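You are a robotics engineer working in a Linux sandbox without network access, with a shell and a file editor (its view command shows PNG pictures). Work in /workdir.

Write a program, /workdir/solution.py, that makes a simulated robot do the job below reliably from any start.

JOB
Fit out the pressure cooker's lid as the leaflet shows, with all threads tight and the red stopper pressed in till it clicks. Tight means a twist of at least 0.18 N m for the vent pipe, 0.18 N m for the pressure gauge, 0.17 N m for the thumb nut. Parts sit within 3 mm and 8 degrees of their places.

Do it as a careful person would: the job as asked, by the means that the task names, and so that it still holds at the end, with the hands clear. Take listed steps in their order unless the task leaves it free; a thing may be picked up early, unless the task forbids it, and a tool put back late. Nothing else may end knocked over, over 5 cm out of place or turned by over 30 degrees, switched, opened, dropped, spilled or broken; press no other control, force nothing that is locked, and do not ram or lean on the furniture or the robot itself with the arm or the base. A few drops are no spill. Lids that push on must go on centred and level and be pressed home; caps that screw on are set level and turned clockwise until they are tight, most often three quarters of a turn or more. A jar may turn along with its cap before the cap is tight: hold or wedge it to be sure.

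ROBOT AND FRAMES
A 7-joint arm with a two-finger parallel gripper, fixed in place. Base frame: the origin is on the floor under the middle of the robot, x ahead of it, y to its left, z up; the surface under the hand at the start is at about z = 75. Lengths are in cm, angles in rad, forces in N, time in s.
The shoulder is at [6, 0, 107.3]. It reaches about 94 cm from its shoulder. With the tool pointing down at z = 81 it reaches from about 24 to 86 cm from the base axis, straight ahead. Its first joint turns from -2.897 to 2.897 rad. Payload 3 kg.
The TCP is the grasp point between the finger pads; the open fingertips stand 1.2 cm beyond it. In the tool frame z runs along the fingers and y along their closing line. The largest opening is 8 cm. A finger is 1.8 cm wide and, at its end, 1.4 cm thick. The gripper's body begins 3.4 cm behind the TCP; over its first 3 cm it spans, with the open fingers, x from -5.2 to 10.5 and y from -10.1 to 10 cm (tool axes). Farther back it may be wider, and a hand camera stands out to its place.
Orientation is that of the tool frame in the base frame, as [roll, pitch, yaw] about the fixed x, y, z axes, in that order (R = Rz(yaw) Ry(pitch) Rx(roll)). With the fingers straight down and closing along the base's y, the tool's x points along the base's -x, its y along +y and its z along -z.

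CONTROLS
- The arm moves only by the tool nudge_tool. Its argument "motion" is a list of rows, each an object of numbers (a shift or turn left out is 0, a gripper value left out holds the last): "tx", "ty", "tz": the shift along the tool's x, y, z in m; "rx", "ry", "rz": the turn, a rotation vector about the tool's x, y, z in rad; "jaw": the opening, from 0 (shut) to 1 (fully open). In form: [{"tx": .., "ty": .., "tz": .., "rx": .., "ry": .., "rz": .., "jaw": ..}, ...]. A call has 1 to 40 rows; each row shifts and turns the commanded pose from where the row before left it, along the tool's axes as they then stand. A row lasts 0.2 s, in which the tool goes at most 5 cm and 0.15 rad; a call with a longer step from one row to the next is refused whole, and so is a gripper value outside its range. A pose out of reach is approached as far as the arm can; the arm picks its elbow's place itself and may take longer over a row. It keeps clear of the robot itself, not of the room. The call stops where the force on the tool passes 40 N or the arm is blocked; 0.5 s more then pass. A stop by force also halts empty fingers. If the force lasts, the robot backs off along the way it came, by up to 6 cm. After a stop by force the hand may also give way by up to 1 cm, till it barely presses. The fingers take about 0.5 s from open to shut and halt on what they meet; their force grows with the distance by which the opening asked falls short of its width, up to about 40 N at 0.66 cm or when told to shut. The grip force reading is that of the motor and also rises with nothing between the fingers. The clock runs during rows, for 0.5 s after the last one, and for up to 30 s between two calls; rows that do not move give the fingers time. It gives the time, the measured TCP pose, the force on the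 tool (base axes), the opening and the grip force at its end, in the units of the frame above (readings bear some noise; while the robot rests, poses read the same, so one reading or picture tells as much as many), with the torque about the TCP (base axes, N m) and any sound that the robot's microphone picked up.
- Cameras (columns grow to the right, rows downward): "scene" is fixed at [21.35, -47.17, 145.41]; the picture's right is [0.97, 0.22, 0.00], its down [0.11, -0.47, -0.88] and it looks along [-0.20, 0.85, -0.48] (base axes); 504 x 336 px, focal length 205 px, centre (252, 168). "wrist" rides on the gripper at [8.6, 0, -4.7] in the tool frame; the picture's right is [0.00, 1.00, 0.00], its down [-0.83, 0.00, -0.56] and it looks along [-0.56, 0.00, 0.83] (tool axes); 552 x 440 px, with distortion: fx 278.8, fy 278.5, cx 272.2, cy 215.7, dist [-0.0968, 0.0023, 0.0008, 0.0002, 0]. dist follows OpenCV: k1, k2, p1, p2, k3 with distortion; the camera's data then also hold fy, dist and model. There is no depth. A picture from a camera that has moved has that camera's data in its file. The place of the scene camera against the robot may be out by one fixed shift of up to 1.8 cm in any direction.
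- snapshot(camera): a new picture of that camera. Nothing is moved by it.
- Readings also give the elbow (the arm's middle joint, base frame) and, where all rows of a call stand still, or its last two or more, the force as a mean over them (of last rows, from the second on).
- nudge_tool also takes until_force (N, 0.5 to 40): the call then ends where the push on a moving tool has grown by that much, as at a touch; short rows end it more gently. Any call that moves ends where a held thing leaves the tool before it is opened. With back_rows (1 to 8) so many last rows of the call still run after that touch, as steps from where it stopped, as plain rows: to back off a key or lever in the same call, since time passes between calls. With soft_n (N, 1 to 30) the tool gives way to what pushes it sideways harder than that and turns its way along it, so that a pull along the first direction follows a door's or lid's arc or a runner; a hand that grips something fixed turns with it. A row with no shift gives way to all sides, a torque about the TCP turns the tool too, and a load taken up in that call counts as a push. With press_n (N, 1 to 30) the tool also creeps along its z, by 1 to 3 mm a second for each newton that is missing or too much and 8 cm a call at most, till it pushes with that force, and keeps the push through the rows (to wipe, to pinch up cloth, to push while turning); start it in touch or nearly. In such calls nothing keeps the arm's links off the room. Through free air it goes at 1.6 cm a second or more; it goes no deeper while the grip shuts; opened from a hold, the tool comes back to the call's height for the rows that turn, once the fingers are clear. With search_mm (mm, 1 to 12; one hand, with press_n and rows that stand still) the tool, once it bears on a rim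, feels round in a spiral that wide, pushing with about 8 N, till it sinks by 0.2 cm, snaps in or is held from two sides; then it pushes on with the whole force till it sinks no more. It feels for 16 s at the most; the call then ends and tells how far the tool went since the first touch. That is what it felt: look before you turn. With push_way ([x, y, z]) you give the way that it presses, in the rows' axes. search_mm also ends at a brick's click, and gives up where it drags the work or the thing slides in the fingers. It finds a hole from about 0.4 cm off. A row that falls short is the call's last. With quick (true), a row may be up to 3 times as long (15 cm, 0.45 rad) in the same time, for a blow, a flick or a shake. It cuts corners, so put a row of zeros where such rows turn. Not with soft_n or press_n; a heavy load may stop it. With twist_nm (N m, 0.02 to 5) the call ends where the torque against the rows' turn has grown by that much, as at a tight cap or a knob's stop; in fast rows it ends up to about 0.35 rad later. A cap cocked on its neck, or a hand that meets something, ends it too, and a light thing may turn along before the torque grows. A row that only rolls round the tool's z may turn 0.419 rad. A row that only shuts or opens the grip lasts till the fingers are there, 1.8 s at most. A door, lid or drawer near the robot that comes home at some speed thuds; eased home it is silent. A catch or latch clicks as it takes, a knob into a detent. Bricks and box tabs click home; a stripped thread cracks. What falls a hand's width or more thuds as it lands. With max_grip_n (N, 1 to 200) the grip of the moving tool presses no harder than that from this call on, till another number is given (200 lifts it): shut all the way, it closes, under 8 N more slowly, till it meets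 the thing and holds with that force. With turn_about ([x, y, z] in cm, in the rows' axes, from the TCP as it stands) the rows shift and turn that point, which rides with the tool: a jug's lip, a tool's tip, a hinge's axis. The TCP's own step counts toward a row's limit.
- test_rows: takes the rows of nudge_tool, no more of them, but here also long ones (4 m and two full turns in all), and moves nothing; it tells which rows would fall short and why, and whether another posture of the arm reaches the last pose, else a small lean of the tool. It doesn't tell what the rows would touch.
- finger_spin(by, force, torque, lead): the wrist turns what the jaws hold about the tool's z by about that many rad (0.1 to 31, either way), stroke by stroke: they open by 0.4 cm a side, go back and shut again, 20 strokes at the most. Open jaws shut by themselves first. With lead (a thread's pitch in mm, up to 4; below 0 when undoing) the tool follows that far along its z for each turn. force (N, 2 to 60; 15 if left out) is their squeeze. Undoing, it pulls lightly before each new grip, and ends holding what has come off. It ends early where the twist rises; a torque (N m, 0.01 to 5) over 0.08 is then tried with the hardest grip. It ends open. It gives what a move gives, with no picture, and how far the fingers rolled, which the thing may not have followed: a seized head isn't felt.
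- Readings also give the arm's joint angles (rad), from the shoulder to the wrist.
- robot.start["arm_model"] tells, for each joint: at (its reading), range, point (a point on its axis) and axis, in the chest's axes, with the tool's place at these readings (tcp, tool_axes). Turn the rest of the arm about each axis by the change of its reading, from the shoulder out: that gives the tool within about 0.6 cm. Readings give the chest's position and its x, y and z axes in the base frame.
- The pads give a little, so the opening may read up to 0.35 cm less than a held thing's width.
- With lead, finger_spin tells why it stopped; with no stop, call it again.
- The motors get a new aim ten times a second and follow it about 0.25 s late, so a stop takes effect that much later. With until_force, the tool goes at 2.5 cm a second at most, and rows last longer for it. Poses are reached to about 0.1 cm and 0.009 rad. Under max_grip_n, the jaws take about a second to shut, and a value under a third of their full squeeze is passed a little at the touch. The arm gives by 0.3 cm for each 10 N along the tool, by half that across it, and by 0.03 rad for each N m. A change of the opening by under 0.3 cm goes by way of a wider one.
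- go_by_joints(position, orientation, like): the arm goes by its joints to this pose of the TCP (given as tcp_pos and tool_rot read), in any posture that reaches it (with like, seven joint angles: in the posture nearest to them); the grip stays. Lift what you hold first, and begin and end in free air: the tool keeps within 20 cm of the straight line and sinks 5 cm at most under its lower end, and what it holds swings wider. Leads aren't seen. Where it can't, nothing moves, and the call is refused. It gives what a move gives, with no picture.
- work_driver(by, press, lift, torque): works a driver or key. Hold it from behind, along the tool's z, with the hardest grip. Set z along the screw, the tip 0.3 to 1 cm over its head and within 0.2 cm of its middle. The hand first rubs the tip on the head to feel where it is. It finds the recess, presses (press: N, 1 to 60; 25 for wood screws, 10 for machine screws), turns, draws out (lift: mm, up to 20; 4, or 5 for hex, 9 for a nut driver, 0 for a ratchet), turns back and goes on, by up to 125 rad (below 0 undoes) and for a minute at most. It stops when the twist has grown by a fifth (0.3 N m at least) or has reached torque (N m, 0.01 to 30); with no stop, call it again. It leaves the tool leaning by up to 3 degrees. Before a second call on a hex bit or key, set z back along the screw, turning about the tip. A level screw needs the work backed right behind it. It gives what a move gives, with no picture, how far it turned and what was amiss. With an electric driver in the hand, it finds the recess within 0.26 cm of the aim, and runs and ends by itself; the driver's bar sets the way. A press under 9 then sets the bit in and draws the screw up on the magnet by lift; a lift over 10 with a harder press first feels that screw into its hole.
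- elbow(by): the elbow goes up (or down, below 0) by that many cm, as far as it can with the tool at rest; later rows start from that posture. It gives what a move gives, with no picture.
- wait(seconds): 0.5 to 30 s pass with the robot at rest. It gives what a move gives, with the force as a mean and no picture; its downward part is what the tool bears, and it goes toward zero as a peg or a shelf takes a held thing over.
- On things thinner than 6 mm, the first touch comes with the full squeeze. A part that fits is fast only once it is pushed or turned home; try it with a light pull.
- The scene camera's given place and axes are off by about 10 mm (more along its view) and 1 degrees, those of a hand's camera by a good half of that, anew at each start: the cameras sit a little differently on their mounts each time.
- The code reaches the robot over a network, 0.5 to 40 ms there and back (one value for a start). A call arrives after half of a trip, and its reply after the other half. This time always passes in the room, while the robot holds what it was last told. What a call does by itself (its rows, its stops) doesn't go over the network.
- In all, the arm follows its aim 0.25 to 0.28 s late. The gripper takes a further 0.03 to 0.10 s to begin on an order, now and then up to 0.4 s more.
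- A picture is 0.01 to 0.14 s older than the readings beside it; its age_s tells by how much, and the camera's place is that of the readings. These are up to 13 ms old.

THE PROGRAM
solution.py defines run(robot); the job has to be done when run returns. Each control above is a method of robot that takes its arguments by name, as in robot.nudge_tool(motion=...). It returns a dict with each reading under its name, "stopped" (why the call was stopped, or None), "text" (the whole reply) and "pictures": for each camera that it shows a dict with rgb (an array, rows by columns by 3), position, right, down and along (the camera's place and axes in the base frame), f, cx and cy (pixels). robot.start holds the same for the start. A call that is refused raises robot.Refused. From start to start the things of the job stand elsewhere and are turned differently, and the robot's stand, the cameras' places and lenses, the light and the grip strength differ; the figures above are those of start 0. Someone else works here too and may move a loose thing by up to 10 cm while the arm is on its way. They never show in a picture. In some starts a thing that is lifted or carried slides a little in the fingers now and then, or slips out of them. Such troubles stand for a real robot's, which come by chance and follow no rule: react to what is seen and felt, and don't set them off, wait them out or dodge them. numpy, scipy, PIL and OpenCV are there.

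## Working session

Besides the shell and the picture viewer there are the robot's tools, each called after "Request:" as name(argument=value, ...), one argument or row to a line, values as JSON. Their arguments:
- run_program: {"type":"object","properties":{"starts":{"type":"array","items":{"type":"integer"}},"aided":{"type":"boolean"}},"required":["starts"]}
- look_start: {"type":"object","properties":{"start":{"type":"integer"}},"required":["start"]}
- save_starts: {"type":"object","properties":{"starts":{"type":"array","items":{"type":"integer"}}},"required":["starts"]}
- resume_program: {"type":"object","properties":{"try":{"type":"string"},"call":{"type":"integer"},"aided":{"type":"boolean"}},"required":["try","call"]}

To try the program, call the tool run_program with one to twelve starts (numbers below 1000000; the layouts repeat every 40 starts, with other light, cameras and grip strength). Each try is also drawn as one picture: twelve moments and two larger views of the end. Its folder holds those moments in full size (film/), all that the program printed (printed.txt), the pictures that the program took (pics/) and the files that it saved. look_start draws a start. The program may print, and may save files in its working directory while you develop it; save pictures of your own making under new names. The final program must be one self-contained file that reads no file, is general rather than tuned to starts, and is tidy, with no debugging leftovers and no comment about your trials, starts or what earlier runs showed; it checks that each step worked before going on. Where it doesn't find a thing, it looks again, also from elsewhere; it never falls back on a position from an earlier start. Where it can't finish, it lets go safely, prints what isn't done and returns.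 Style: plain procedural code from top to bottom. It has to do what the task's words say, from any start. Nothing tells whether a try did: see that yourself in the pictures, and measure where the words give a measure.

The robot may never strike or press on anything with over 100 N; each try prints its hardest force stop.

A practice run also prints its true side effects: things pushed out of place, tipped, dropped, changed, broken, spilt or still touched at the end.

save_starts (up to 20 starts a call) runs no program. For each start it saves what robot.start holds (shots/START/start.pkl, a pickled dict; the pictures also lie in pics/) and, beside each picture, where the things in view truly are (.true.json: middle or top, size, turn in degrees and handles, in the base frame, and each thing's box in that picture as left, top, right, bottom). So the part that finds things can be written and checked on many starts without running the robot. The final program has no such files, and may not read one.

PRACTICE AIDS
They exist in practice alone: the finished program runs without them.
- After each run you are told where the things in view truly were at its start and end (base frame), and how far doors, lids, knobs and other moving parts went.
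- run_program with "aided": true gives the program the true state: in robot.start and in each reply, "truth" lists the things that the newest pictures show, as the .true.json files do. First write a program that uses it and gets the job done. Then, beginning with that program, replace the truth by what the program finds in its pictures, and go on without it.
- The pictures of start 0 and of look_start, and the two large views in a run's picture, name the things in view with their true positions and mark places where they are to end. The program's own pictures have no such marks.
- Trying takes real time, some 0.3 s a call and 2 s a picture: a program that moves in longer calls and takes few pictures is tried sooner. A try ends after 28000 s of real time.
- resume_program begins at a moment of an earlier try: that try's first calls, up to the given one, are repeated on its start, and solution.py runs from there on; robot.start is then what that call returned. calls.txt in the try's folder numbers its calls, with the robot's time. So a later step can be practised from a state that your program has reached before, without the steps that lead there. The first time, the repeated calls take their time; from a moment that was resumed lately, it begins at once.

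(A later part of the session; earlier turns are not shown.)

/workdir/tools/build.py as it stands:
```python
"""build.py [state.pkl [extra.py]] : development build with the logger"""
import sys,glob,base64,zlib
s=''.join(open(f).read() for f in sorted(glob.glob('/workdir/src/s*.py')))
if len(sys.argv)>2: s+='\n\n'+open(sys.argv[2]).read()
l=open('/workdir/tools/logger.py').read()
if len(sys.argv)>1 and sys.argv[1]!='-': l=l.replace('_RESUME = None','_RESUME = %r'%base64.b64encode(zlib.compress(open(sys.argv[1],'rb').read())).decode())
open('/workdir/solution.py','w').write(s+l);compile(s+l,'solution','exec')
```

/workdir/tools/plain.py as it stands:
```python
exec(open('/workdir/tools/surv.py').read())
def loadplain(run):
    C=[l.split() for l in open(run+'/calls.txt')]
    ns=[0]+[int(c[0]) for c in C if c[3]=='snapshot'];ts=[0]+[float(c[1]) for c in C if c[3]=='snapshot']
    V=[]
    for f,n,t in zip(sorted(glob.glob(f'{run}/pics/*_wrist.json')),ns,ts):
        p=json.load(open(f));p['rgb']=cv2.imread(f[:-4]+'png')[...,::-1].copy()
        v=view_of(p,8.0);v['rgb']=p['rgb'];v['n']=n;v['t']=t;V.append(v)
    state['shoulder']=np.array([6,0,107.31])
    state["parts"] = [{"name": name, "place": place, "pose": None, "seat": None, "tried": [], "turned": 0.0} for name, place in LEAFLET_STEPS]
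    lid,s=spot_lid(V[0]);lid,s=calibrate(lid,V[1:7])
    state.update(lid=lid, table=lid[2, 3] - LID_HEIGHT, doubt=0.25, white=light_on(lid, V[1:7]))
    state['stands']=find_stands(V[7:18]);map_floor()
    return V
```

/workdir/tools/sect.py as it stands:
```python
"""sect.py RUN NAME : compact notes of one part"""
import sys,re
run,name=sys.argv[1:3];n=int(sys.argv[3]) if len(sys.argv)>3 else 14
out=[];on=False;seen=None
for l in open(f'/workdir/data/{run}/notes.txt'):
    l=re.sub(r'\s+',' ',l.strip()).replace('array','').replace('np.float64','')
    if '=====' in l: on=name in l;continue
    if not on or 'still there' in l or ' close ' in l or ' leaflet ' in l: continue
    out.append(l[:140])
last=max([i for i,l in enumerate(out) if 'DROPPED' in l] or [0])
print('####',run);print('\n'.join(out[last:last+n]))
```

View /workdir/v/cases.png

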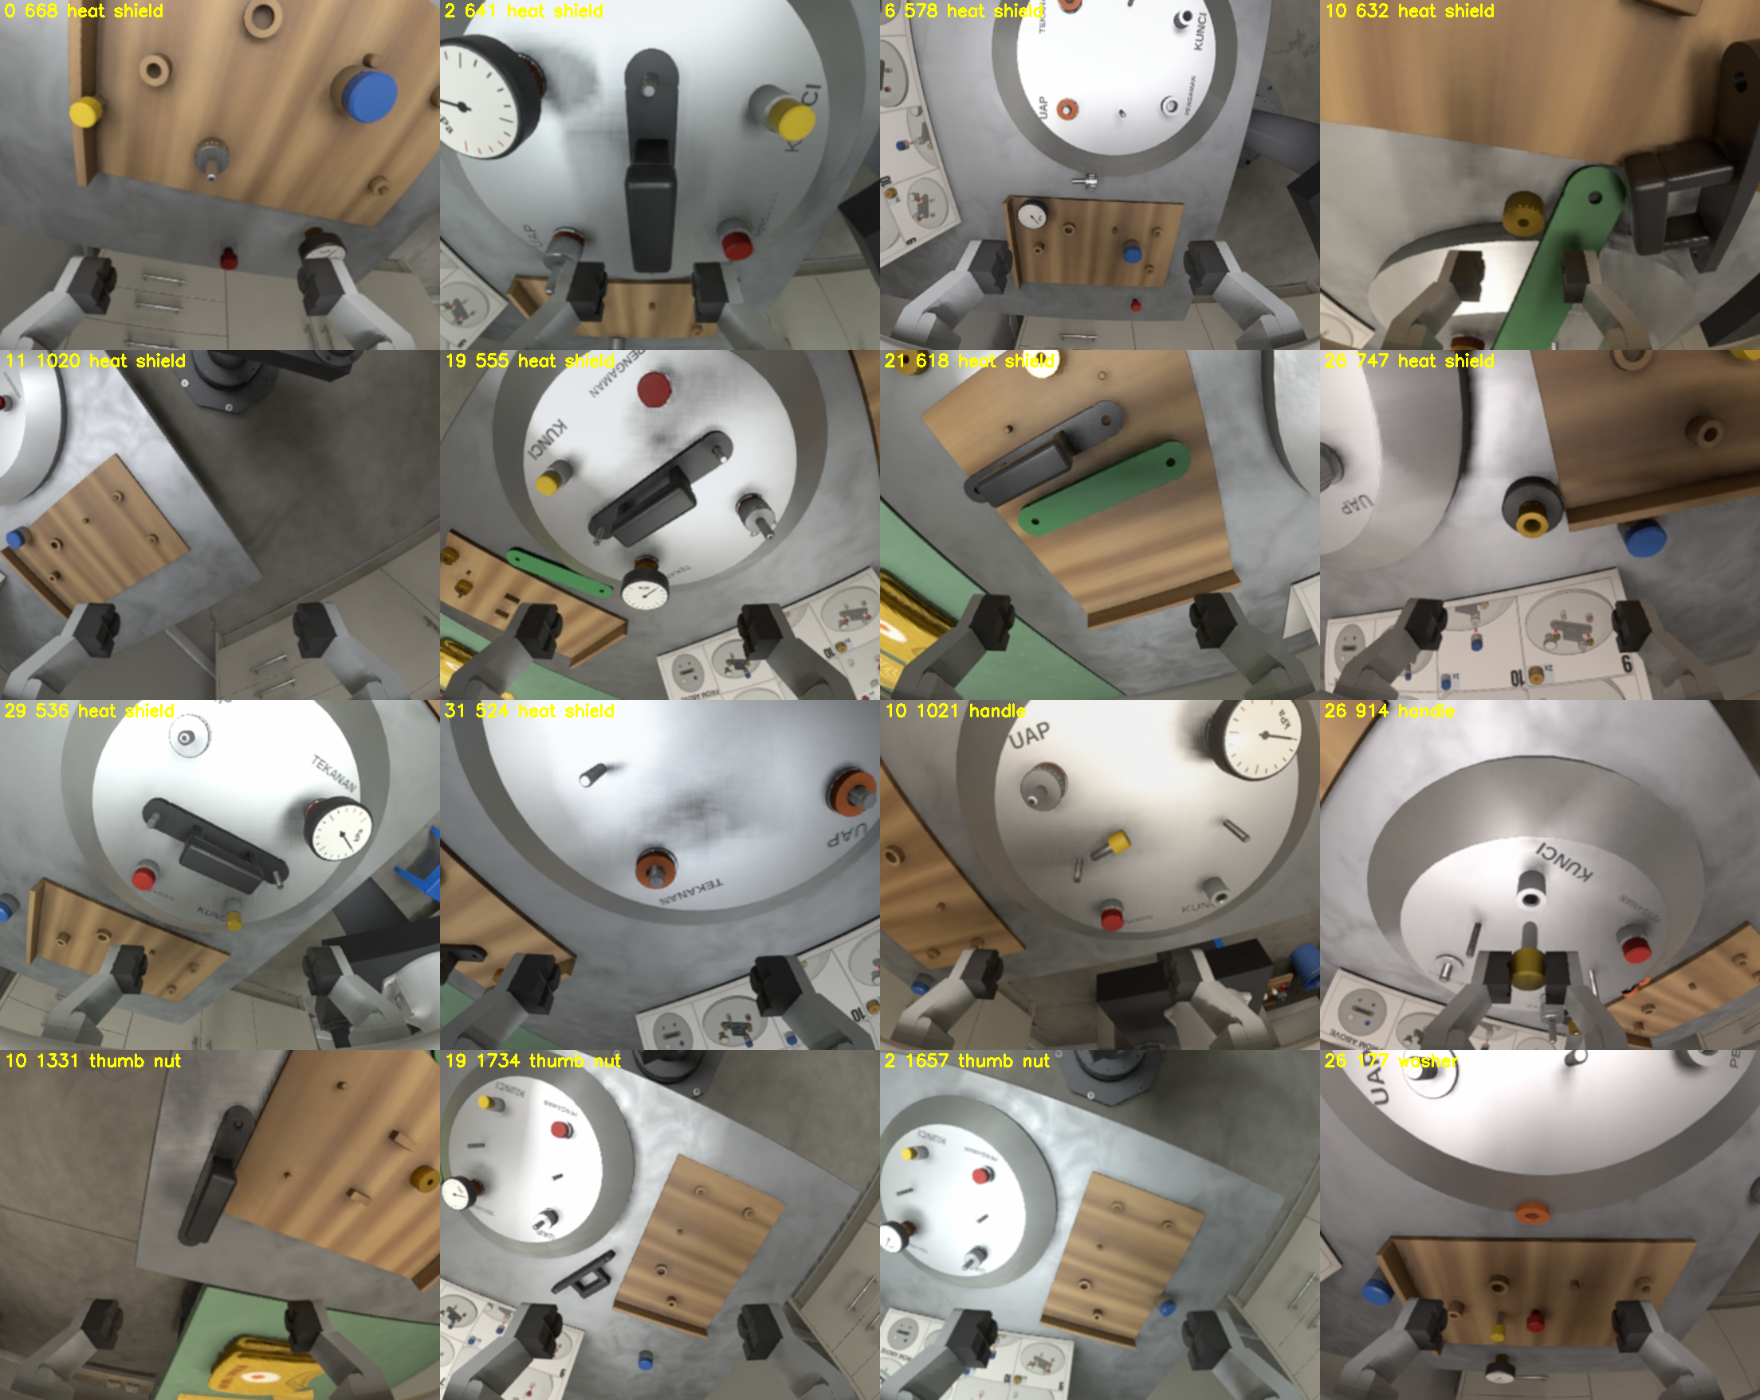

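```bash
cd /workdir; ls data/025_start0/pics | grep png | tr '\n' ' ' | cut -c1-1500; echo; ls data/025_start0/pics | grep -c png; grep -c '"snapshot"' data/025_start0/log.jsonl; cat data/025_start0/pics/$(ls data/025_start0/pics | grep wrist.json | tail -1) | tr -d ' \n' | cut -c1-600
```

```text
000_scene.png 000_wrist.png 003_wrist.png 007_wrist.png 011_wrist.png 014_wrist.png 018_wrist.png 022_wrist.png 026_wrist.png 029_wrist.png 033_wrist.png 036_wrist.png 040_wrist.png 043_wrist.png 047_wrist.png 050_wrist.png 054_wrist.png 057_wrist.png 061_wrist.png 065_wrist.png 070_wrist.png 073_wrist.png 077_wrist.png 088_wrist.png 091_wrist.png 095_wrist.png 099_wrist.png 1001_wrist.png 1004_wrist.png 1007_wrist.png 1010_wrist.png 1013_wrist.png 1016_wrist.png 1022_wrist.png 1029_wrist.png 1032_wrist.png 1035_wrist.png 1038_wrist.png 1041_wrist.png 1044_wrist.png 1047_wrist.png 1050_wrist.png 1053_wrist.png 1056_wrist.png 1059_wrist.png 1062_wrist.png 1066_wrist.png 106_wrist.png 1072_wrist.png 1079_wrist.png 1082_wrist.png 1085_wrist.png 1088_wrist.png 1091_wrist.png 1095_wrist.png 1098_wrist.png 1101_wrist.png 1104_wrist.png 1107_wrist.png 1110_wrist.png 1113_wrist.png 1117_wrist.png 1124_wrist.png 1131_wrist.png 1135_wrist.png 1138_wrist.png 1141_wrist.png 1145_wrist.png 1149_wrist.png 114_wrist.png 1152_wrist.png 1155_wrist.png 1158_wrist.png 1161_wrist.png 1164_wrist.png 1167_wrist.png 1170_wrist.png 1176_wrist.png 1183_wrist.png 1186_wrist.png 1189_wrist.png 118_wrist.png 1192_wrist.png 1195_wrist.png 1198_wrist.png 1210_wrist.png 1213_wrist.png 1216_wrist.png 1219_wrist.png 1222_wrist.png 1225_wrist.png 1228_wrist.png 122_wrist.png 1231_wrist.png 1234_wrist.png 1237_wrist.png 1247_wrist.png 1250_wrist.png 1253_wrist.png 1256_wrist.png 125_wrist.png 1266_wrist.png 12

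309
307
{"position":[42.86,36.26,97.8],"right":[-0.0766,0.997,-0.001],"down":[0.8251,0.064,0.5614],"along":[0.5598,0.0422,-0.8276],"f":278.8,"cx":272.2,"cy":215.7,"fy":278.5,"dist":[-0.0968,0.0023,0.0008,0.0002,0],"model":"radial","age_s":0.022}
```

```bash
cd /workdir; export OMP_NUM_THREADS=1 OPENBLAS_NUM_THREADS=1; sed -i "s#sorted(glob.glob(f'{run}/pics/\*_wrist.json'))#sorted(glob.glob(f'{run}/pics/*_wrist.json'),key=lambda f:int(f.split('/')[-1].split('_')[0]))#" tools/surv.py tools/plain.py; python v/cases.py
```

```text
(no output)
```

View /workdir/v/cases.png

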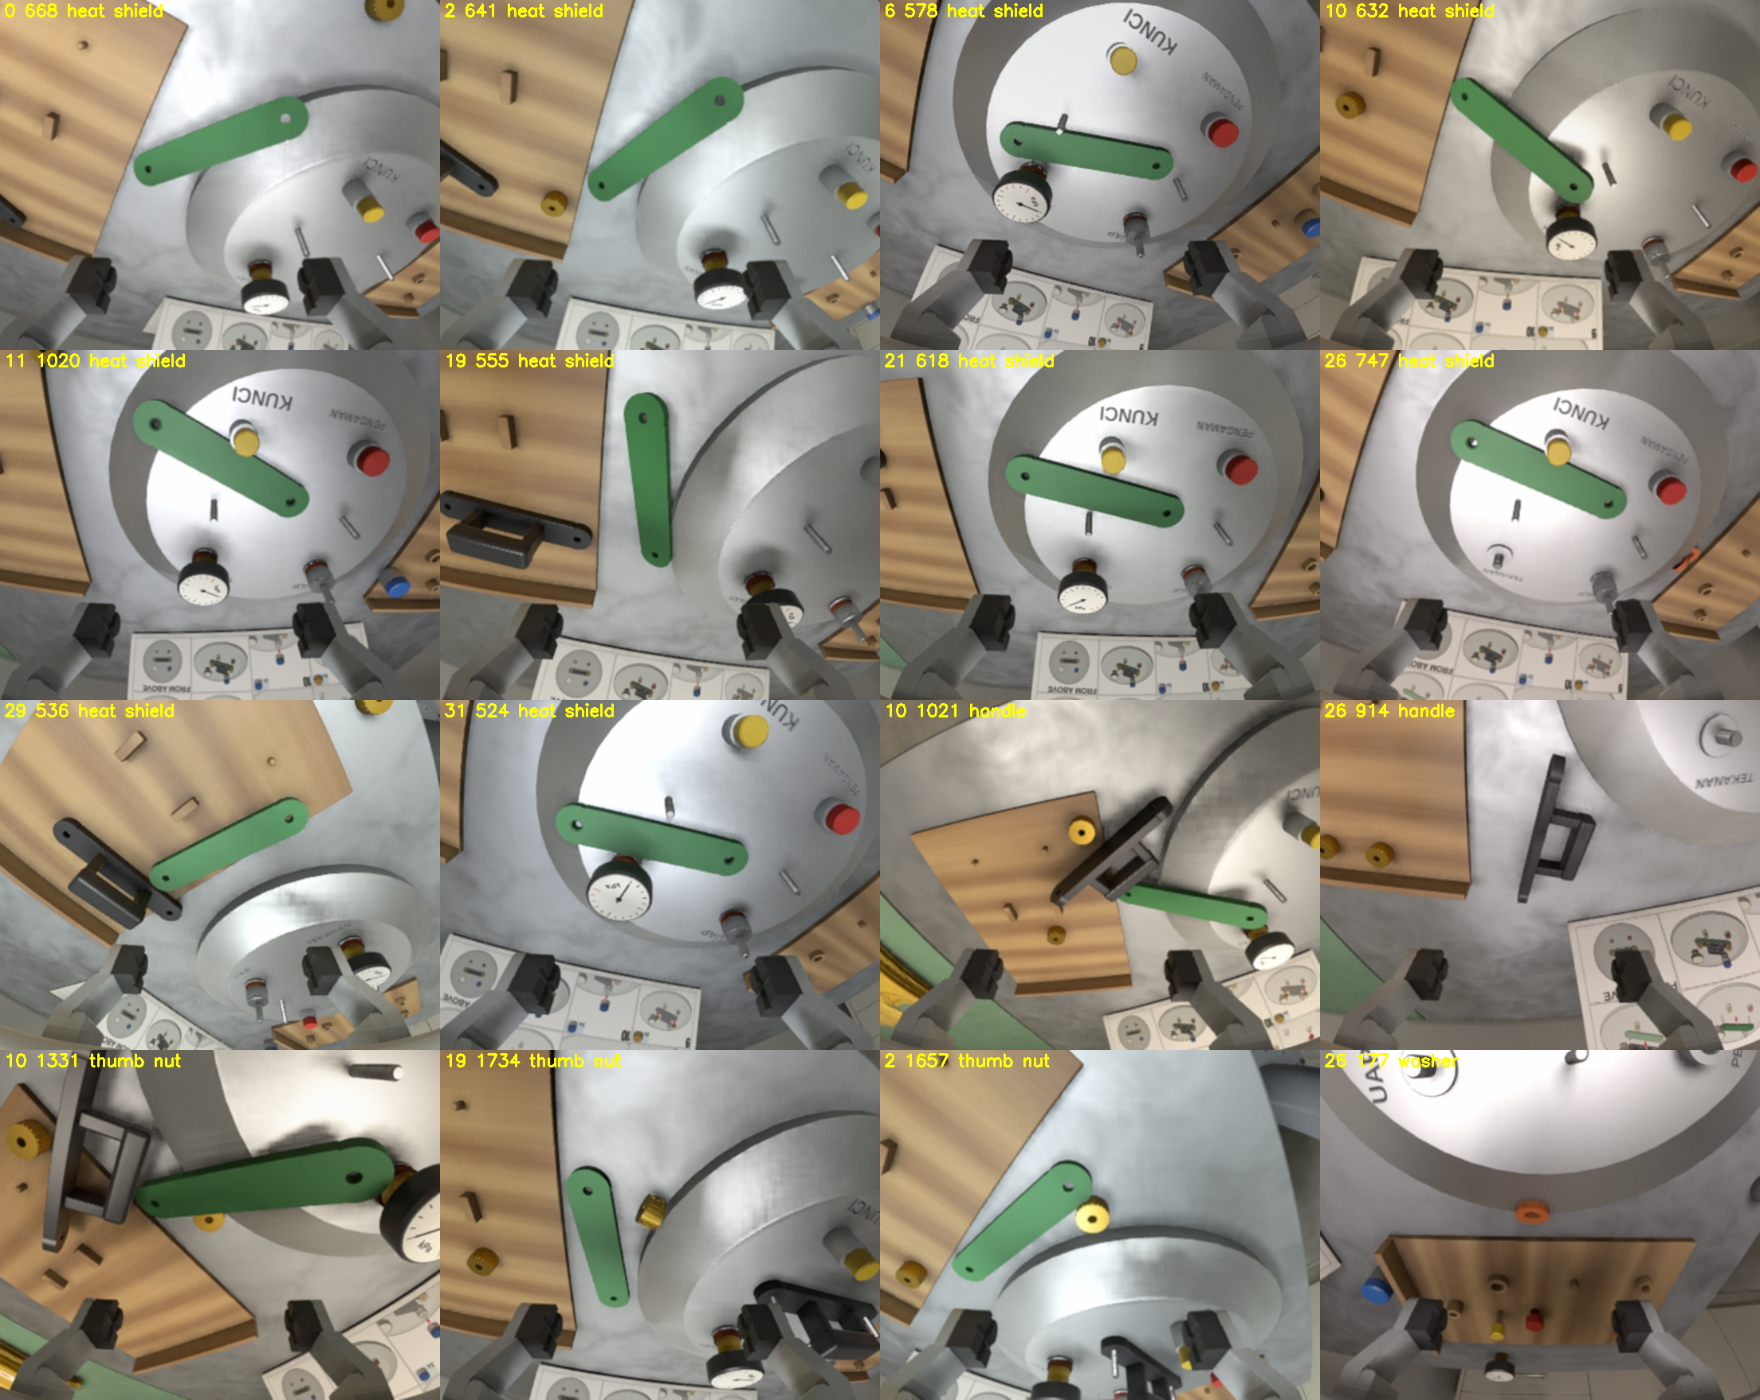

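```bash
cd /workdir; python tools/sect.py 025_start26 "handle" 60 | grep -v "gripped\|put at" | cut -c1-120 | head -40; grep -v "still there" data/025_start26/notes.txt | sed 's/array//g; s/np.float64//g; s/  */ /g' | sed -n '14,40p' | cut -c1-140; awk '/RESULT washer/{c++} c==1' data/025_start26/notes.txt | sed 's/array//g; s/np.float64//g; s/  */ /g' | cut -c1-130 | head -32
```

```text
#### 025_start26
[865] DROPPED handle 0.43 [62.68 24.14 85.41]
[883] nearby handle 0.69
[893] CHECK handle 1 err 0.07 tilt 93 93 [67.5, 26.0, 76.2] -94.0
[893] grasp (True, False, ([0., 0., 1.]), 90, 3, 7.9, ([-2.7 , 8.66]))
[900] set down (([71.77, 29.54, 79.58]), 40, 50, ([0.99, 5.28]))
[914] CHECK handle 1 err 0.06 tilt 93 93 [70.9, 31.4, 76.2] 22.0
[914] grasp (True, False, ([0.65, 0. , 0.45]), 105, 12, 7.9, ([1.43, 5.7 ]))
[920] set down (([71.49, 30.21, 78.12]), 55, 50, ([0.99, 5.12]))
[933] CHECK handle 1 err 0.09 tilt 93 93 [71.1, 31.0, 76.2] 22.0
[933] grasp (True, False, ([0. , 0. , 0.45]), 105, 12, 7.9, ([1.43, 5.62]))
[939] set down (([71.29, 30.68, 78.65]), 55, 50, ([0.99, 5.31]))
[952] CHECK handle 1 err 0.05 tilt 93 93 [70.9, 31.6, 76.2] 23.0
[952] grasp (True, False, ([0. , 0. , 0.6]), 112, 20, 7.3, ([1.31, 6.82]))
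[958] set down (([71.28, 30.72, 78.35]), 63, 50, ([0.99, 5.25]))
[973] CHECK handle 1 err 0.05 tilt 93 93 [71.0, 31.2, 76.2] 22.0
[973] grasp (True, False, ([0.35, 0. , 0.45]), 105, 12, 7.9, ([1.43, 5.68]))
[979] set down (([71.42, 30.36, 78.31]), 55, 50, ([0.99, 5.18]))
[992] CHECK handle 1 err 0.07 tilt 93 93 [71.2, 31.1, 76.2] 22.0
[992] grasp (True, False, ([0. , 0. , 0.6]), 105, 12, 7.9, ([1.43, 5.63]))
[998] set down (([71.36, 30.53, 78.74]), 55, 50, ([0.99, 5.3 ]))
[1011] CHECK handle 1 err 0.08 tilt 93 93 [71.0, 31.7, 76.2] 22.0
[1011] grasp (True, False, ([0.35, 0. , 0.6 ]), 112, 20, 7.9, ([1.31, 6.81]))
[1017] set down (([71.34, 30.57, 78.12]), 63, 50, ([0.99, 5.18]))
[1030] CHECK handle 1 err 0.03 tilt 93 93 [71.1, 31.3, 76.2] 23.0
[1030] grasp (True, False, ([0.35, 0. , 0.45]), 105, 12, 7.9, ([1.43, 5.67]))
[1036] set down (([71.4 , 30.42, 78.38]), 55, 50, ([0.99, 5.21]))
[1049] CHECK handle 1 err 0.1 tilt 93 93 [70.9, 31.5, 76.2] 22.0
[1049] grasp (True, False, ([0.35, 0. , 0.9 ]), 105, 12, 7.9, ([1.44, 5.6 ]))
[1055] set down (([71.48, 30.22, 78.73]), 55, 50, ([0.99, 5.24]))
[1068] CHECK handle 1 err 0.08 tilt 93 93 [71.0, 31.6, 76.2] 23.0
[1068] grasp (True, False, ([0.35, 0. , 0.6 ]), 112, 20, 7.9, ([1.31, 6.88]))
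[1074] set down (([71.35, 30.54, 78.07]), 63, 50, ([0.99, 5.17]))
[1087] CHECK handle 1 err 0.1 tilt 93 93 [71.1, 31.1, 76.2] 23.0
[1087] grasp (True, False, ([0.35, 0. , 0.45]), 105, 12, 7.9, ([1.42, 5.74]))
[1093] set down (([71.36, 30.52, 78.47]), 55, 50, ([0.99, 5.24]))
[1106] CHECK handle 1 err 0.09 tilt 93 93 [70.8, 31.6, 76.2] 22.0
[1106] grasp (True, False, ([0. , 0. , 0.45]), 112, 20, 7.3, ([1.32, 6.78]))
[51] ===== washer t 360 clock 72.6
[60] close washer 0.82 [22.61 43.84 76.93] 0.57
[60] CHECK washer 0 err 0.08 tilt 1 0 [22.6, 43.8, 77.0] -45.0
[60] grasp (True, True, ([0. , 0. , 0.9]), 0, 0, 4.0, ([-0.79, 6.19]))
[65] gripped 2.35 2.6 [-0.06 0.03 -0. ]
[69] DROPPED washer 0.66 [40.14 42.54 82.71]
[69] ===== washer t 404 clock 131.9
[78] close washer 0.75 [37.66 45.57 76.98] 28.86
[78] CHECK washer 1 err 0.13 tilt 29 28 [37.7, 45.6, 77.1] -63.0
[78] grasp None
[78] ===== washer t 555 clock 143.8
[87] close washer 0.76 [37.66 45.57 77. ] 28.7
[87] CHECK washer 1 err 0.11 tilt 29 28 [37.7, 45.6, 77.1] -63.0
[87] grasp None
[87] ===== washer t 670 clock 184.5
[96] close washer 0.76 [37.67 45.57 76.99] 28.8
[96] CHECK washer 1 err 0.12 tilt 29 28 [37.7, 45.6, 77.1] -63.0
[96] grasp None
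[96] ===== washer t 791 clock 225.1
[105] close washer 0.75 [37.66 45.55 77.02] 28.33
[105] CHECK washer 1 err 0.1 tilt 28 28 [37.7, 45.6, 77.1] -63.0
[105] grasp None
[105] ===== washer t 890 clock 265.6
[114] close washer 0.76 [37.66 45.55 76.98] 28.87
[114] CHECK washer 1 err 0.14 tilt 29 28 [37.7, 45.6, 77.1] -63.0
[114] grasp None
[114] ===== washer t 985 clock 306.2
[177] RESULT washer False 12
[177] ===== washer t 2911 clock 590.1
[186] close washer 0.82 [16.25 50.21 76.92] 0.74
[186] CHECK washer 0 err 0.09 tilt 1 0 [16.3, 50.2, 77.0] -45.0
[186] grasp (True, True, ([0. , 0. , 0.9]), 0, 0, 4.0, ([-0.79, 7.62]))
[189] still there 0.79
[191] gripped 2.47 2.6 [-0.11 0.04 0.09]
[196] DROPPED washer 0.52 [37.54 42.89 82.26]
[196] ===== washer t 2939 clock 652.9
[205] close washer 0.64 [37.58 45.66 76.95] 28.4
[214] nearby washer 0.0
[249] leaflet 0.54 [63.43 53.54] -40.14
[249] surveyed for washer 0.0
[283] leaflet 0.54 [63.32 53.69] -41.57
[283] surveyed for washer 0.0
[319] leaflet 0.52 [63.32 53.69] -41.57
[319] surveyed for washer 0.0
[319] CHECK washer 1 LOST
```

```bash
cd /workdir; python tools/build.py; grep -c DEV solution.py; tail -3 data/025_start0/notes.txt; hostname
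```

```text
28
[1276] RESULT weight True 1
[1277] Not done: these parts are not seated and fast: heat shield, thumb nut, thumb nut, weight.
[1277] END t 3788 cpu 557 clock 2527.1 rss 344 vm
bash: hostname: command not found
```

Request:
run_program(
  starts=[212,210,213,214,215,216,217,218,219,220,221,222],
)

```text
start 212: the program ran to its end; ended at 1031 s after 590 calls; force stops 0; side effects: none; picture: runs/026_start212/film.png
truly, at the start (base frame, cm): cooker lid middle [44.8, 43.8, 78.4], turned -45.0 degrees; fibre washer middle [12.6, 61.7, 77.0], turned -46.0 degrees; fibre washer middle [18.8, 55.2, 77.0], turned -46.0 degrees; valve weight middle [33.8, 68.3, 77.3], turned 4.0 degrees; lock pin middle [26.4, 56.0, 77.4], turned -130.0 degrees; heat shield middle [66.4, 17.9, 77.2], turned -41.0 degrees; lid handle middle [72.3, 24.7, 78.3], turned -41.0 degrees; vent pipe middle [21.5, 77.0, 77.7], turned 20.0 degrees; pressure gauge middle [25.3, 63.8, 77.5], turned -64.0 degrees; safety stopper middle [16.1, 45.4, 76.1], turned 14.0 degrees; thumb nut middle [30.1, 31.0, 75.7], turned 59.0 degrees; thumb nut middle [60.1, 11.4, 76.5], turned 17.0 degrees; valve board middle [23.6, 66.0, 76.5], turned -46.0 degrees
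truly, at the end (base frame, cm): cooker lid middle [44.6, 43.8, 78.4], turned -45.0 degrees; fibre washer middle [44.3, 52.3, 79.5], turned -66.0 degrees; valve weight middle [44.3, 52.3, 83.3], turned -7.0 degrees; lock pin middle [43.1, 35.2, 80.5], turned -157.0 degrees; heat shield middle [43.9, 43.1, 79.2], turned -45.0 degrees; lid handle middle [43.9, 43.2, 82.1], turned -45.0 degrees; vent pipe middle [44.3, 52.3, 81.7], turned 39.0 degrees; pressure gauge middle [53.1, 43.6, 81.5], turned -32.0 degrees; safety stopper middle [36.0, 42.3, 80.0], turned -6.0 degrees; thumb nut middle [48.3, 38.8, 81.2], turned 146.0 degrees; thumb nut middle [39.5, 47.5, 81.2], turned 106.0 degrees; valve board middle [23.7, 66.1, 76.5], turned -46.0 degrees; cooker lid leaflet middle [74.1, 65.9, 88.3], turned -59.0 degrees; handle board middle [68.4, 20.2, 76.5], turned -41.0 degrees

start 210: the program ran to its end; ended at 1067 s after 589 calls; force stops 0; side effects: none; picture: runs/026_start210/film.png
truly, at the start (base frame, cm): cooker lid middle [51.8, 3.8, 78.4], turned -94.0 degrees; fibre washer middle [42.0, 39.0, 77.0], turned -90.0 degrees; fibre washer middle [42.0, 30.0, 77.0], turned -90.0 degrees; valve weight middle [35.1, 49.3, 76.5], turned -167.0 degrees; lock pin middle [71.5, 30.8, 76.6], turned -177.0 degrees; heat shield middle [50.0, -27.5, 77.2], turned -94.0 degrees; lid handle middle [36.1, -34.4, 77.5], turned -94.0 degrees; vent pipe middle [55.8, 51.5, 76.9], turned 74.0 degrees; pressure gauge middle [46.2, 50.2, 76.7], turned -25.0 degrees; safety stopper middle [35.0, 24.3, 76.1], turned -126.0 degrees; thumb nut middle [41.6, -18.6, 76.5], turned -29.0 degrees; thumb nut middle [55.0, -26.5, 76.5], turned -85.0 degrees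; valve board middle [53.0, 34.5, 76.5], turned -90.0 degrees
truly, at the end (base frame, cm): cooker lid middle [51.7, 3.9, 78.4], turned -93.0 degrees; fibre washer middle [57.8, 9.8, 79.5], turned -122.0 degrees; valve weight middle [57.8, 9.8, 83.3], turned 138.0 degrees; lock pin middle [44.2, -0.7, 80.5], turned 176.0 degrees; heat shield middle [50.6, 4.0, 79.2], turned -93.0 degrees; lid handle middle [50.7, 4.0, 82.1], turned -93.0 degrees; vent pipe middle [57.8, 9.8, 81.7], turned 111.0 degrees; pressure gauge middle [57.1, -2.6, 81.5], turned -14.0 degrees; safety stopper middle [44.8, 9.3, 80.0], turned -161.0 degrees; thumb nut middle [50.3, -2.2, 81.2], turned 37.0 degrees; thumb nut middle [51.0, 10.2, 81.2], turned -4.0 degrees; valve board middle [53.0, 34.5, 76.5], turned -90.0 degrees; cooker lid leaflet middle [87.7, -5.0, 88.3], turned -74.0 degrees; handle board middle [53.0, -27.7, 76.5], turned -94.0 degrees

start 213: the program ran to its end; ended at 1505 s after 882 calls; force stops 0; side effects: none; picture: runs/026_start213/film.png
truly, at the start (base frame, cm): cooker lid middle [52.0, 30.1, 78.4], turned -45.0 degrees; fibre washer middle [21.7, 46.0, 77.0], turned -42.0 degrees; fibre washer middle [28.3, 40.0, 77.0], turned -42.0 degrees; valve weight middle [23.0, 33.8, 76.5], turned -58.0 degrees; lock pin middle [11.9, 42.5, 76.6], turned -158.0 degrees; heat shield middle [72.0, 7.9, 77.2], turned -45.0 degrees; lid handle middle [81.1, 12.4, 78.3], turned 137.0 degrees; vent pipe middle [47.8, 53.9, 77.7], turned -101.0 degrees; pressure gauge middle [9.2, 54.2, 76.7], turned -122.0 degrees; safety stopper middle [15.9, 55.8, 76.1], turned 147.0 degrees; thumb nut middle [73.9, -5.8, 75.7], turned -121.0 degrees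; thumb nut middle [58.5, 11.1, 76.1], turned 40.0 degrees; valve board middle [32.4, 51.1, 76.5], turned -42.0 degrees
truly, at the end (base frame, cm): cooker lid middle [51.6, 30.0, 78.4], turned -46.0 degrees; fibre washer middle [51.5, 38.5, 79.5], turned -63.0 degrees; valve weight middle [51.5, 38.5, 83.3], turned -77.0 degrees; lock pin middle [49.9, 21.5, 80.5], turned 142.0 degrees; heat shield middle [50.9, 29.3, 79.2], turned -46.0 degrees; lid handle middle [51.0, 29.3, 82.1], turned 134.0 degrees; vent pipe middle [51.5, 38.5, 81.7], turned -24.0 degrees; pressure gauge middle [60.1, 29.6, 81.5], turned -112.0 degrees; safety stopper middle [43.0, 28.6, 80.0], turned 100.0 degrees; thumb nut middle [46.6, 33.8, 81.2], turned -96.0 degrees; thumb nut middle [55.2, 24.9, 81.2], turned -83.0 degrees; cooker lid leaflet middle [68.8, 59.2, 88.3], turned -43.0 degrees; valve board middle [32.4, 51.1, 76.5], turned -42.0 degrees; handle board middle [74.1, 10.0, 76.5], turned -45.0 degrees

start 214: the program ran to its end; ended at 1225 s after 676 calls; force stops 0; side effects: none; picture: runs/026_start214/film.png
truly, at the start (base frame, cm): cooker lid middle [51.4, 36.5, 78.4], turned -47.0 degrees; fibre washer middle [20.8, 53.6, 77.0], turned -46.0 degrees; fibre washer middle [27.0, 47.1, 77.0], turned -46.0 degrees; valve weight middle [35.5, 55.5, 77.3], turned -132.0 degrees; lock pin middle [17.8, 67.1, 76.6], turned -131.0 degrees; heat shield middle [71.1, 13.8, 77.2], turned -45.0 degrees; lid handle middle [58.8, 4.1, 77.5], turned 115.0 degrees; vent pipe middle [30.2, 52.0, 77.7], turned 52.0 degrees; pressure gauge middle [42.2, 72.6, 76.7], turned -94.0 degrees; safety stopper middle [15.0, 48.4, 76.1], turned -15.0 degrees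; thumb nut middle [74.0, 30.5, 76.5], turned -84.0 degrees; valve board middle [31.8, 58.0, 76.5], turned -46.0 degrees
truly, at the end (base frame, cm): cooker lid middle [51.3, 36.4, 78.4], turned -47.0 degrees; valve weight middle [51.3, 45.0, 83.3], turned -151.0 degrees; lock pin middle [49.4, 27.9, 80.5], turned -179.0 degrees; heat shield middle [50.5, 35.7, 79.2], turned -47.0 degrees; lid handle middle [50.5, 35.8, 82.1], turned 133.0 degrees; vent pipe middle [51.3, 44.9, 81.7], turned 46.0 degrees; pressure gauge middle [59.7, 35.8, 81.5], turned -2.0 degrees; safety stopper middle [42.6, 35.2, 80.0], turned -52.0 degrees; thumb nut middle [46.3, 40.3, 81.2], turned -121.0 degrees; thumb nut middle [54.7, 31.2, 81.2], turned -2.0 degrees; valve board middle [31.8, 58.0, 76.5], turned -46.0 degrees; cooker lid leaflet middle [82.9, 52.7, 88.3], turned -45.0 degrees; handle board middle [73.2, 15.9, 76.5], turned -45.0 degrees

start 215: the program ran to its end; ended at 1352 s after 787 calls; force stops 0; side effects: none; picture: runs/026_start215/film.png
truly, at the start (base frame, cm): cooker lid middle [44.9, 37.1, 78.4], turned -45.0 degrees; fibre washer middle [12.7, 53.7, 77.0], turned -45.0 degrees; fibre washer middle [19.1, 47.4, 77.0], turned -45.0 degrees; valve weight middle [39.0, 55.0, 76.6], turned -129.0 degrees; heat shield middle [65.0, 14.2, 77.2], turned -44.0 degrees; lid handle middle [76.1, 15.5, 78.3], turned 127.0 degrees; vent pipe middle [37.4, 75.3, 76.9], turned -32.0 degrees; pressure gauge middle [18.8, 70.3, 76.8], turned 159.0 degrees; safety stopper middle [3.1, 61.8, 76.1], turned 25.0 degrees; thumb nut middle [46.9, 6.3, 75.7], turned -167.0 degrees; thumb nut middle [53.7, 2.9, 75.7], turned -112.0 degrees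; handle board middle [67.1, 16.4, 76.5], turned -44.0 degrees
truly, at the end (base frame, cm): cooker lid middle [44.6, 37.2, 78.4], turned -45.0 degrees; fibre washer middle [44.4, 45.7, 79.5], turned -85.0 degrees; valve weight middle [44.3, 45.7, 83.3], turned 91.0 degrees; lock pin middle [43.0, 28.5, 80.5], turned 146.0 degrees; heat shield middle [43.8, 36.6, 79.2], turned -45.0 degrees; lid handle middle [43.8, 36.5, 82.1], turned 135.0 degrees; vent pipe middle [44.3, 45.7, 81.7], turned 127.0 degrees; pressure gauge middle [53.1, 36.9, 81.5], turned -148.0 degrees; safety stopper middle [36.0, 35.7, 80.0], turned -23.0 degrees; thumb nut middle [39.5, 40.9, 81.2], turned -94.0 degrees; thumb nut middle [48.3, 32.1, 81.2], turned 2.0 degrees; valve board middle [23.7, 58.3, 76.5], turned -45.0 degrees; handle board middle [67.1, 16.4, 76.5], turned -44.0 degrees; cooker lid leaflet middle [66.2, 67.1, 88.3], turned -36.0 degrees

start 216: the program ran to its end; ended at 1080 s after 603 calls; force stops 0; side effects: none; picture: runs/026_start216/film.png
truly, at the start (base frame, cm): cooker lid middle [63.2, -4.6, 78.4], turned -89.0 degrees; fibre washer middle [51.2, 28.9, 77.0], turned -85.0 degrees; fibre washer middle [52.0, 19.9, 77.0], turned -85.0 degrees; valve weight middle [89.1, 23.3, 76.5], turned -20.0 degrees; lock pin middle [55.7, 34.0, 77.4], turned 123.0 degrees; heat shield middle [60.7, -37.2, 77.2], turned -87.0 degrees; lid handle middle [45.6, -37.7, 77.5], turned -91.0 degrees; vent pipe middle [83.3, 23.7, 76.9], turned 89.0 degrees; pressure gauge middle [57.3, 25.1, 77.5], turned -72.0 degrees; safety stopper middle [43.5, 21.3, 76.1], turned 66.0 degrees; thumb nut middle [55.6, -37.6, 76.5], turned 96.0 degrees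; thumb nut middle [55.9, -32.0, 76.5], turned -87.0 degrees; valve board middle [62.5, 25.3, 76.5], turned -85.0 degrees
truly, at the end (base frame, cm): cooker lid middle [63.1, -4.4, 78.4], turned -89.0 degrees; fibre washer middle [68.7, 1.9, 79.5], turned -109.0 degrees; valve weight middle [68.7, 1.9, 83.3], turned -112.0 degrees; lock pin middle [56.1, -9.6, 80.5], turned 80.0 degrees; heat shield middle [62.2, -4.5, 79.2], turned -89.0 degrees; lid handle middle [62.1, -4.4, 82.1], turned -89.0 degrees; vent pipe middle [68.8, 1.9, 81.7], turned 151.0 degrees; pressure gauge middle [69.1, -10.5, 81.5], turned -42.0 degrees; safety stopper middle [55.8, 0.4, 80.0], turned 37.0 degrees; thumb nut middle [62.3, -10.7, 81.2], turned -169.0 degrees; thumb nut middle [62.0, 1.7, 81.2], turned 3.0 degrees; valve board middle [62.5, 25.3, 76.5], turned -85.0 degrees; cooker lid leaflet middle [99.6, -7.4, 88.3], turned -105.0 degrees; handle board middle [63.8, -37.3, 76.5], turned -87.0 degrees

start 217: the program ran to its end; ended at 1124 s after 660 calls; force stops 0; side effects: none; picture: runs/026_start217/film.png
truly, at the start (base frame, cm): cooker lid middle [49.1, 40.2, 78.4], turned -47.0 degrees; fibre washer middle [16.3, 57.3, 77.0], turned -45.0 degrees; fibre washer middle [22.6, 50.9, 77.0], turned -45.0 degrees; valve weight middle [38.2, 59.1, 77.3], turned -70.0 degrees; lock pin middle [39.2, 68.7, 77.4], turned 141.0 degrees; heat shield middle [67.5, 17.3, 77.2], turned -45.0 degrees; lid handle middle [80.1, 22.1, 78.3], turned 150.0 degrees; vent pipe middle [32.2, 54.7, 77.7], turned -48.0 degrees; pressure gauge middle [7.7, 62.7, 76.7], turned -122.0 degrees; safety stopper middle [21.7, 41.4, 76.1], turned 138.0 degrees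; thumb nut middle [62.2, 12.7, 76.5], turned -179.0 degrees; thumb nut middle [80.9, 8.0, 75.7], turned 142.0 degrees; valve board middle [27.2, 61.9, 76.5], turned -45.0 degrees; cooker lid leaflet middle [64.0, 70.6, 88.3], turned -53.0 degrees
truly, at the end (base frame, cm): cooker lid middle [49.1, 40.3, 78.4], turned -47.0 degrees; valve weight middle [49.1, 48.8, 83.3], turned -89.0 degrees; lock pin middle [47.2, 31.7, 80.5], turned 131.0 degrees; heat shield middle [48.3, 39.6, 79.2], turned -47.0 degrees; lid handle middle [48.4, 39.7, 82.1], turned 133.0 degrees; vent pipe middle [49.1, 48.8, 81.7], turned 6.0 degrees; pressure gauge middle [57.6, 39.7, 81.5], turned -107.0 degrees; safety stopper middle [40.4, 39.0, 80.0], turned 112.0 degrees; thumb nut middle [52.6, 35.0, 81.2], turned -114.0 degrees; thumb nut middle [44.1, 44.1, 81.2], turned -113.0 degrees; cooker lid leaflet middle [64.0, 70.6, 88.3], turned -53.0 degrees; handle board middle [69.7, 19.4, 76.5], turned -45.0 degrees; valve board middle [27.2, 61.9, 76.5], turned -45.0 degrees
truly, parts that move: meal box left front ear turns from 90 (shut) to 0 (open) degrees: -0 at the start, -0 to -0 on the way, -0 at the end; meal box front wall turns from 90 (shut) to 0 (open) degrees: 0 at the start, 0 to 0 on the way, 0 at the end; meal box right front ear turns from 90 (shut) to 0 (open) degrees: -0 at the start, -0 to -0 on the way, -0 at the end

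start 218: the program ran to its end; ended at 1110 s after 620 calls; force stops 0; side effects: none; picture: runs/026_start218/film.png
truly, at the start (base frame, cm): cooker lid middle [41.4, 33.6, 78.4], turned -45.0 degrees; fibre washer middle [9.2, 50.2, 77.0], turned -45.0 degrees; fibre washer middle [15.6, 43.8, 77.0], turned -45.0 degrees; valve weight middle [6.6, 66.2, 76.5], turned 122.0 degrees; lock pin middle [19.4, 66.5, 77.4], turned 106.0 degrees; heat shield middle [60.1, 11.0, 77.2], turned -50.0 degrees; lid handle middle [62.4, 18.1, 78.3], turned 127.0 degrees; vent pipe middle [31.9, 56.4, 77.7], turned 20.0 degrees; pressure gauge middle [36.5, 68.7, 76.7], turned -90.0 degrees; safety stopper middle [17.7, 59.8, 76.9], turned -13.0 degrees; thumb nut middle [47.4, 0.7, 75.7], turned 90.0 degrees; thumb nut middle [46.7, 7.3, 76.2], turned -34.0 degrees; handle board middle [62.4, 12.9, 76.5], turned -50.0 degrees
truly, at the end (base frame, cm): cooker lid middle [41.3, 33.8, 78.4], turned -45.0 degrees; fibre washer middle [40.9, 42.2, 79.5], turned -77.0 degrees; valve weight middle [41.0, 42.3, 83.3], turned 78.0 degrees; lock pin middle [39.8, 25.2, 80.5], turned 62.0 degrees; heat shield middle [40.6, 33.1, 79.2], turned 135.0 degrees; lid handle middle [40.6, 33.0, 82.1], turned 135.0 degrees; vent pipe middle [41.0, 42.2, 81.7], turned 71.0 degrees; pressure gauge middle [49.7, 33.5, 81.5], turned -74.0 degrees; safety stopper middle [32.6, 32.2, 80.0], turned -47.0 degrees; thumb nut middle [45.0, 28.7, 81.2], turned -163.0 degrees; thumb nut middle [36.2, 37.4, 81.2], turned 125.0 degrees; handle board middle [62.4, 12.9, 76.5], turned -50.0 degrees; valve board middle [20.2, 54.8, 76.5], turned -45.0 degrees; cooker lid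 leaflet middle [67.3, 59.1, 88.3], turned -52.0 degrees

start 219: the program ran to its end; ended at 1068 s after 585 calls; force stops 0; side effects: none; picture: runs/026_start219/film.png
truly, at the start (base frame, cm): cooker lid middle [38.6, 29.7, 78.4], turned -45.0 degrees; fibre washer middle [9.2, 50.2, 77.0], turned -45.0 degrees; fibre washer middle [15.6, 43.8, 77.0], turned -45.0 degrees; valve weight middle [38.3, 75.3, 76.5], turned -112.0 degrees; lock pin middle [30.2, 51.0, 77.4], turned 157.0 degrees; heat shield middle [63.5, 7.5, 77.2], turned -33.0 degrees; lid handle middle [66.2, 15.5, 78.3], turned 140.0 degrees; vent pipe middle [-1.0, 55.2, 76.9], turned -55.0 degrees; pressure gauge middle [9.8, 37.1, 76.7], turned -99.0 degrees; safety stopper middle [21.9, 45.2, 76.9], turned 57.0 degrees; thumb nut middle [52.6, 1.9, 76.5], turned -13.0 degrees; thumb nut middle [59.5, 1.5, 76.5], turned 97.0 degrees; handle board middle [65.2, 10.0, 76.5], turned -33.0 degrees
truly, at the end (base frame, cm): cooker lid middle [38.5, 29.7, 78.4], turned -44.0 degrees; fibre washer middle [38.1, 38.2, 79.5], turned -77.0 degrees; valve weight middle [38.1, 38.1, 83.3], turned -111.0 degrees; lock pin middle [37.0, 21.1, 80.5], turned 125.0 degrees; heat shield middle [37.8, 28.9, 79.2], turned 136.0 degrees; lid handle middle [37.9, 28.9, 82.1], turned 136.0 degrees; vent pipe middle [38.1, 38.2, 81.7], turned -30.0 degrees; pressure gauge middle [47.0, 29.5, 81.5], turned -83.0 degrees; safety stopper middle [29.9, 28.0, 80.0], turned 32.0 degrees; thumb nut middle [42.2, 24.6, 81.2], turned 91.0 degrees; thumb nut middle [33.4, 33.3, 81.2], turned -132.0 degrees; valve board middle [20.1, 54.8, 76.5], turned -45.0 degrees; handle board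 middle [65.2, 10.0, 76.5], turned -33.0 degrees; cooker lid leaflet middle [69.1, 56.0, 88.3], turned -44.0 degrees

start 220: the program ran to its end; ended at 1328 s after 780 calls; force stops 0; side effects: none; picture: runs/026_start220/film.png
truly, at the start (base frame, cm): cooker lid middle [52.0, 44.2, 78.4], turned -45.0 degrees; fibre washer middle [26.2, 54.4, 77.0], turned -45.0 degrees; valve weight middle [17.7, 77.3, 76.5], turned -164.0 degrees; lock pin middle [30.3, 63.4, 77.4], turned 17.0 degrees; heat shield middle [69.8, 21.0, 77.2], turned -44.0 degrees; lid handle middle [77.8, 24.5, 78.3], turned 132.0 degrees; pressure gauge middle [22.6, 48.5, 76.7], turned 98.0 degrees; thumb nut middle [78.9, 41.6, 75.7], turned 157.0 degrees; thumb nut middle [48.1, 20.2, 75.7], turned -89.0 degrees; handle board middle [71.8, 23.2, 76.5], turned -44.0 degrees
truly, at the end (base frame, cm): cooker lid middle [51.6, 44.3, 78.4], turned -45.0 degrees; fibre washer middle [51.4, 52.7, 79.5], turned -73.0 degrees; valve weight middle [51.3, 52.8, 83.3], turned 159.0 degrees; lock pin middle [50.0, 35.7, 80.5], turned -20.0 degrees; heat shield middle [50.8, 43.6, 79.2], turned -45.0 degrees; lid handle middle [50.9, 43.6, 82.1], turned 135.0 degrees; vent pipe middle [51.4, 52.8, 81.7], turned 12.0 degrees; pressure gauge middle [60.1, 44.0, 81.5], turned 132.0 degrees; safety stopper middle [43.0, 42.8, 80.0], turned -50.0 degrees; thumb nut middle [46.5, 48.0, 81.2], turned 92.0 degrees; thumb nut middle [55.2, 39.2, 81.2], turned -2.0 degrees; cooker lid leaflet middle [65.8, 74.5, 88.3], turned -49.0 degrees; handle board middle [71.8, 23.2, 76.5], turned -44.0 degrees; valve board middle [30.8, 65.4, 76.5], turned -45.0 degrees
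truly, parts that move: meal box front wall turns from 90 (shut) to 0 (open) degrees: 0 at the start, 0 to 0 on the way, 0 at the end

start 221: the program ran to its end; ended at 1219 s after 716 calls; force stops 0; side effects: none; picture: runs/026_start221/film.png
truly, at the start (base frame, cm): cooker lid middle [51.7, 29.2, 78.4], turned -47.0 degrees; fibre washer middle [21.4, 46.2, 77.0], turned -40.0 degrees; fibre washer middle [28.3, 40.4, 77.0], turned -40.0 degrees; valve weight middle [30.8, 45.6, 77.3], turned -135.0 degrees; lock pin middle [33.9, 40.0, 77.4], turned -9.0 degrees; heat shield middle [73.7, 6.5, 77.2], turned -47.0 degrees; lid handle middle [72.5, 1.0, 78.3], turned 134.0 degrees; vent pipe middle [15.5, 41.2, 76.9], turned -57.0 degrees; pressure gauge middle [19.1, 33.0, 76.7], turned 93.0 degrees; safety stopper middle [45.7, 55.8, 76.9], turned -84.0 degrees; thumb nut middle [65.6, 0.2, 76.5], turned 39.0 degrees; thumb nut middle [67.6, -9.8, 75.7], turned -18.0 degrees; valve board middle [31.9, 51.8, 76.5], turned -40.0 degrees
truly, at the end (base frame, cm): cooker lid middle [51.4, 29.5, 78.4], turned -47.0 degrees; fibre washer middle [51.4, 38.0, 79.5], turned -73.0 degrees; valve weight middle [51.4, 38.0, 83.3], turned -153.0 degrees; lock pin middle [49.5, 20.9, 80.5], turned -42.0 degrees; heat shield middle [50.6, 28.8, 79.2], turned -47.0 degrees; lid handle middle [50.6, 28.8, 82.1], turned 133.0 degrees; vent pipe middle [51.4, 38.0, 81.7], turned 18.0 degrees; pressure gauge middle [59.8, 28.8, 81.5], turned 118.0 degrees; safety stopper middle [42.7, 28.3, 80.0], turned -62.0 degrees; thumb nut middle [46.4, 33.4, 81.2], turned 127.0 degrees; thumb nut middle [54.8, 24.2, 81.2], turned 91.0 degrees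; valve board middle [31.9, 51.8, 76.5], turned -40.0 degrees; cooker lid leaflet middle [72.4, 59.6, 88.3], turned -46.0 degrees; handle board middle [75.9, 8.6, 76.5], turned -47.0 degrees

start 222: the program ran to its end; ended at 1339 s after 789 calls; force stops 0; side effects: none; picture: runs/026_start222/film.png
truly, at the start (base frame, cm): cooker lid middle [47.6, 46.2, 78.4], turned -45.0 degrees; fibre washer middle [19.1, 54.4, 77.0], turned -45.0 degrees; valve weight middle [37.4, 68.0, 77.3], turned -72.0 degrees; lock pin middle [28.4, 54.6, 76.6], turned -122.0 degrees; heat shield middle [64.9, 20.2, 77.2], turned -42.0 degrees; lid handle middle [77.0, 20.1, 78.3], turned 106.0 degrees; pressure gauge middle [25.2, 38.7, 76.7], turned -136.0 degrees; safety stopper middle [42.2, 74.8, 76.1], turned 53.0 degrees; thumb nut middle [69.8, 34.2, 76.5], turned 99.0 degrees; thumb nut middle [53.1, 21.2, 76.5], turned 161.0 degrees
truly, at the end (base frame, cm): cooker lid middle [47.6, 46.1, 78.4], turned -45.0 degrees; fibre washer middle [47.3, 54.6, 79.5], turned -67.0 degrees; valve weight middle [47.2, 54.6, 83.3], turned 93.0 degrees; lock pin middle [46.0, 37.6, 80.5], turned -146.0 degrees; heat shield middle [46.8, 45.4, 79.2], turned -45.0 degrees; lid handle middle [46.8, 45.4, 82.1], turned 135.0 degrees; vent pipe middle [47.3, 54.6, 81.7], turned -105.0 degrees; pressure gauge middle [56.1, 45.9, 81.5], turned -92.0 degrees; safety stopper middle [38.9, 44.6, 80.0], turned 68.0 degrees; thumb nut middle [51.2, 41.0, 81.2], turned -137.0 degrees; thumb nut middle [42.5, 49.8, 81.2], turned -121.0 degrees; cooker lid leaflet middle [66.5, 74.2, 88.3], turned -39.0 degrees; handle board middle [67.0, 22.4, 76.5], turned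 -42.0 degrees; valve board middle [23.7, 65.4, 76.5], turned -45.0 degrees
```

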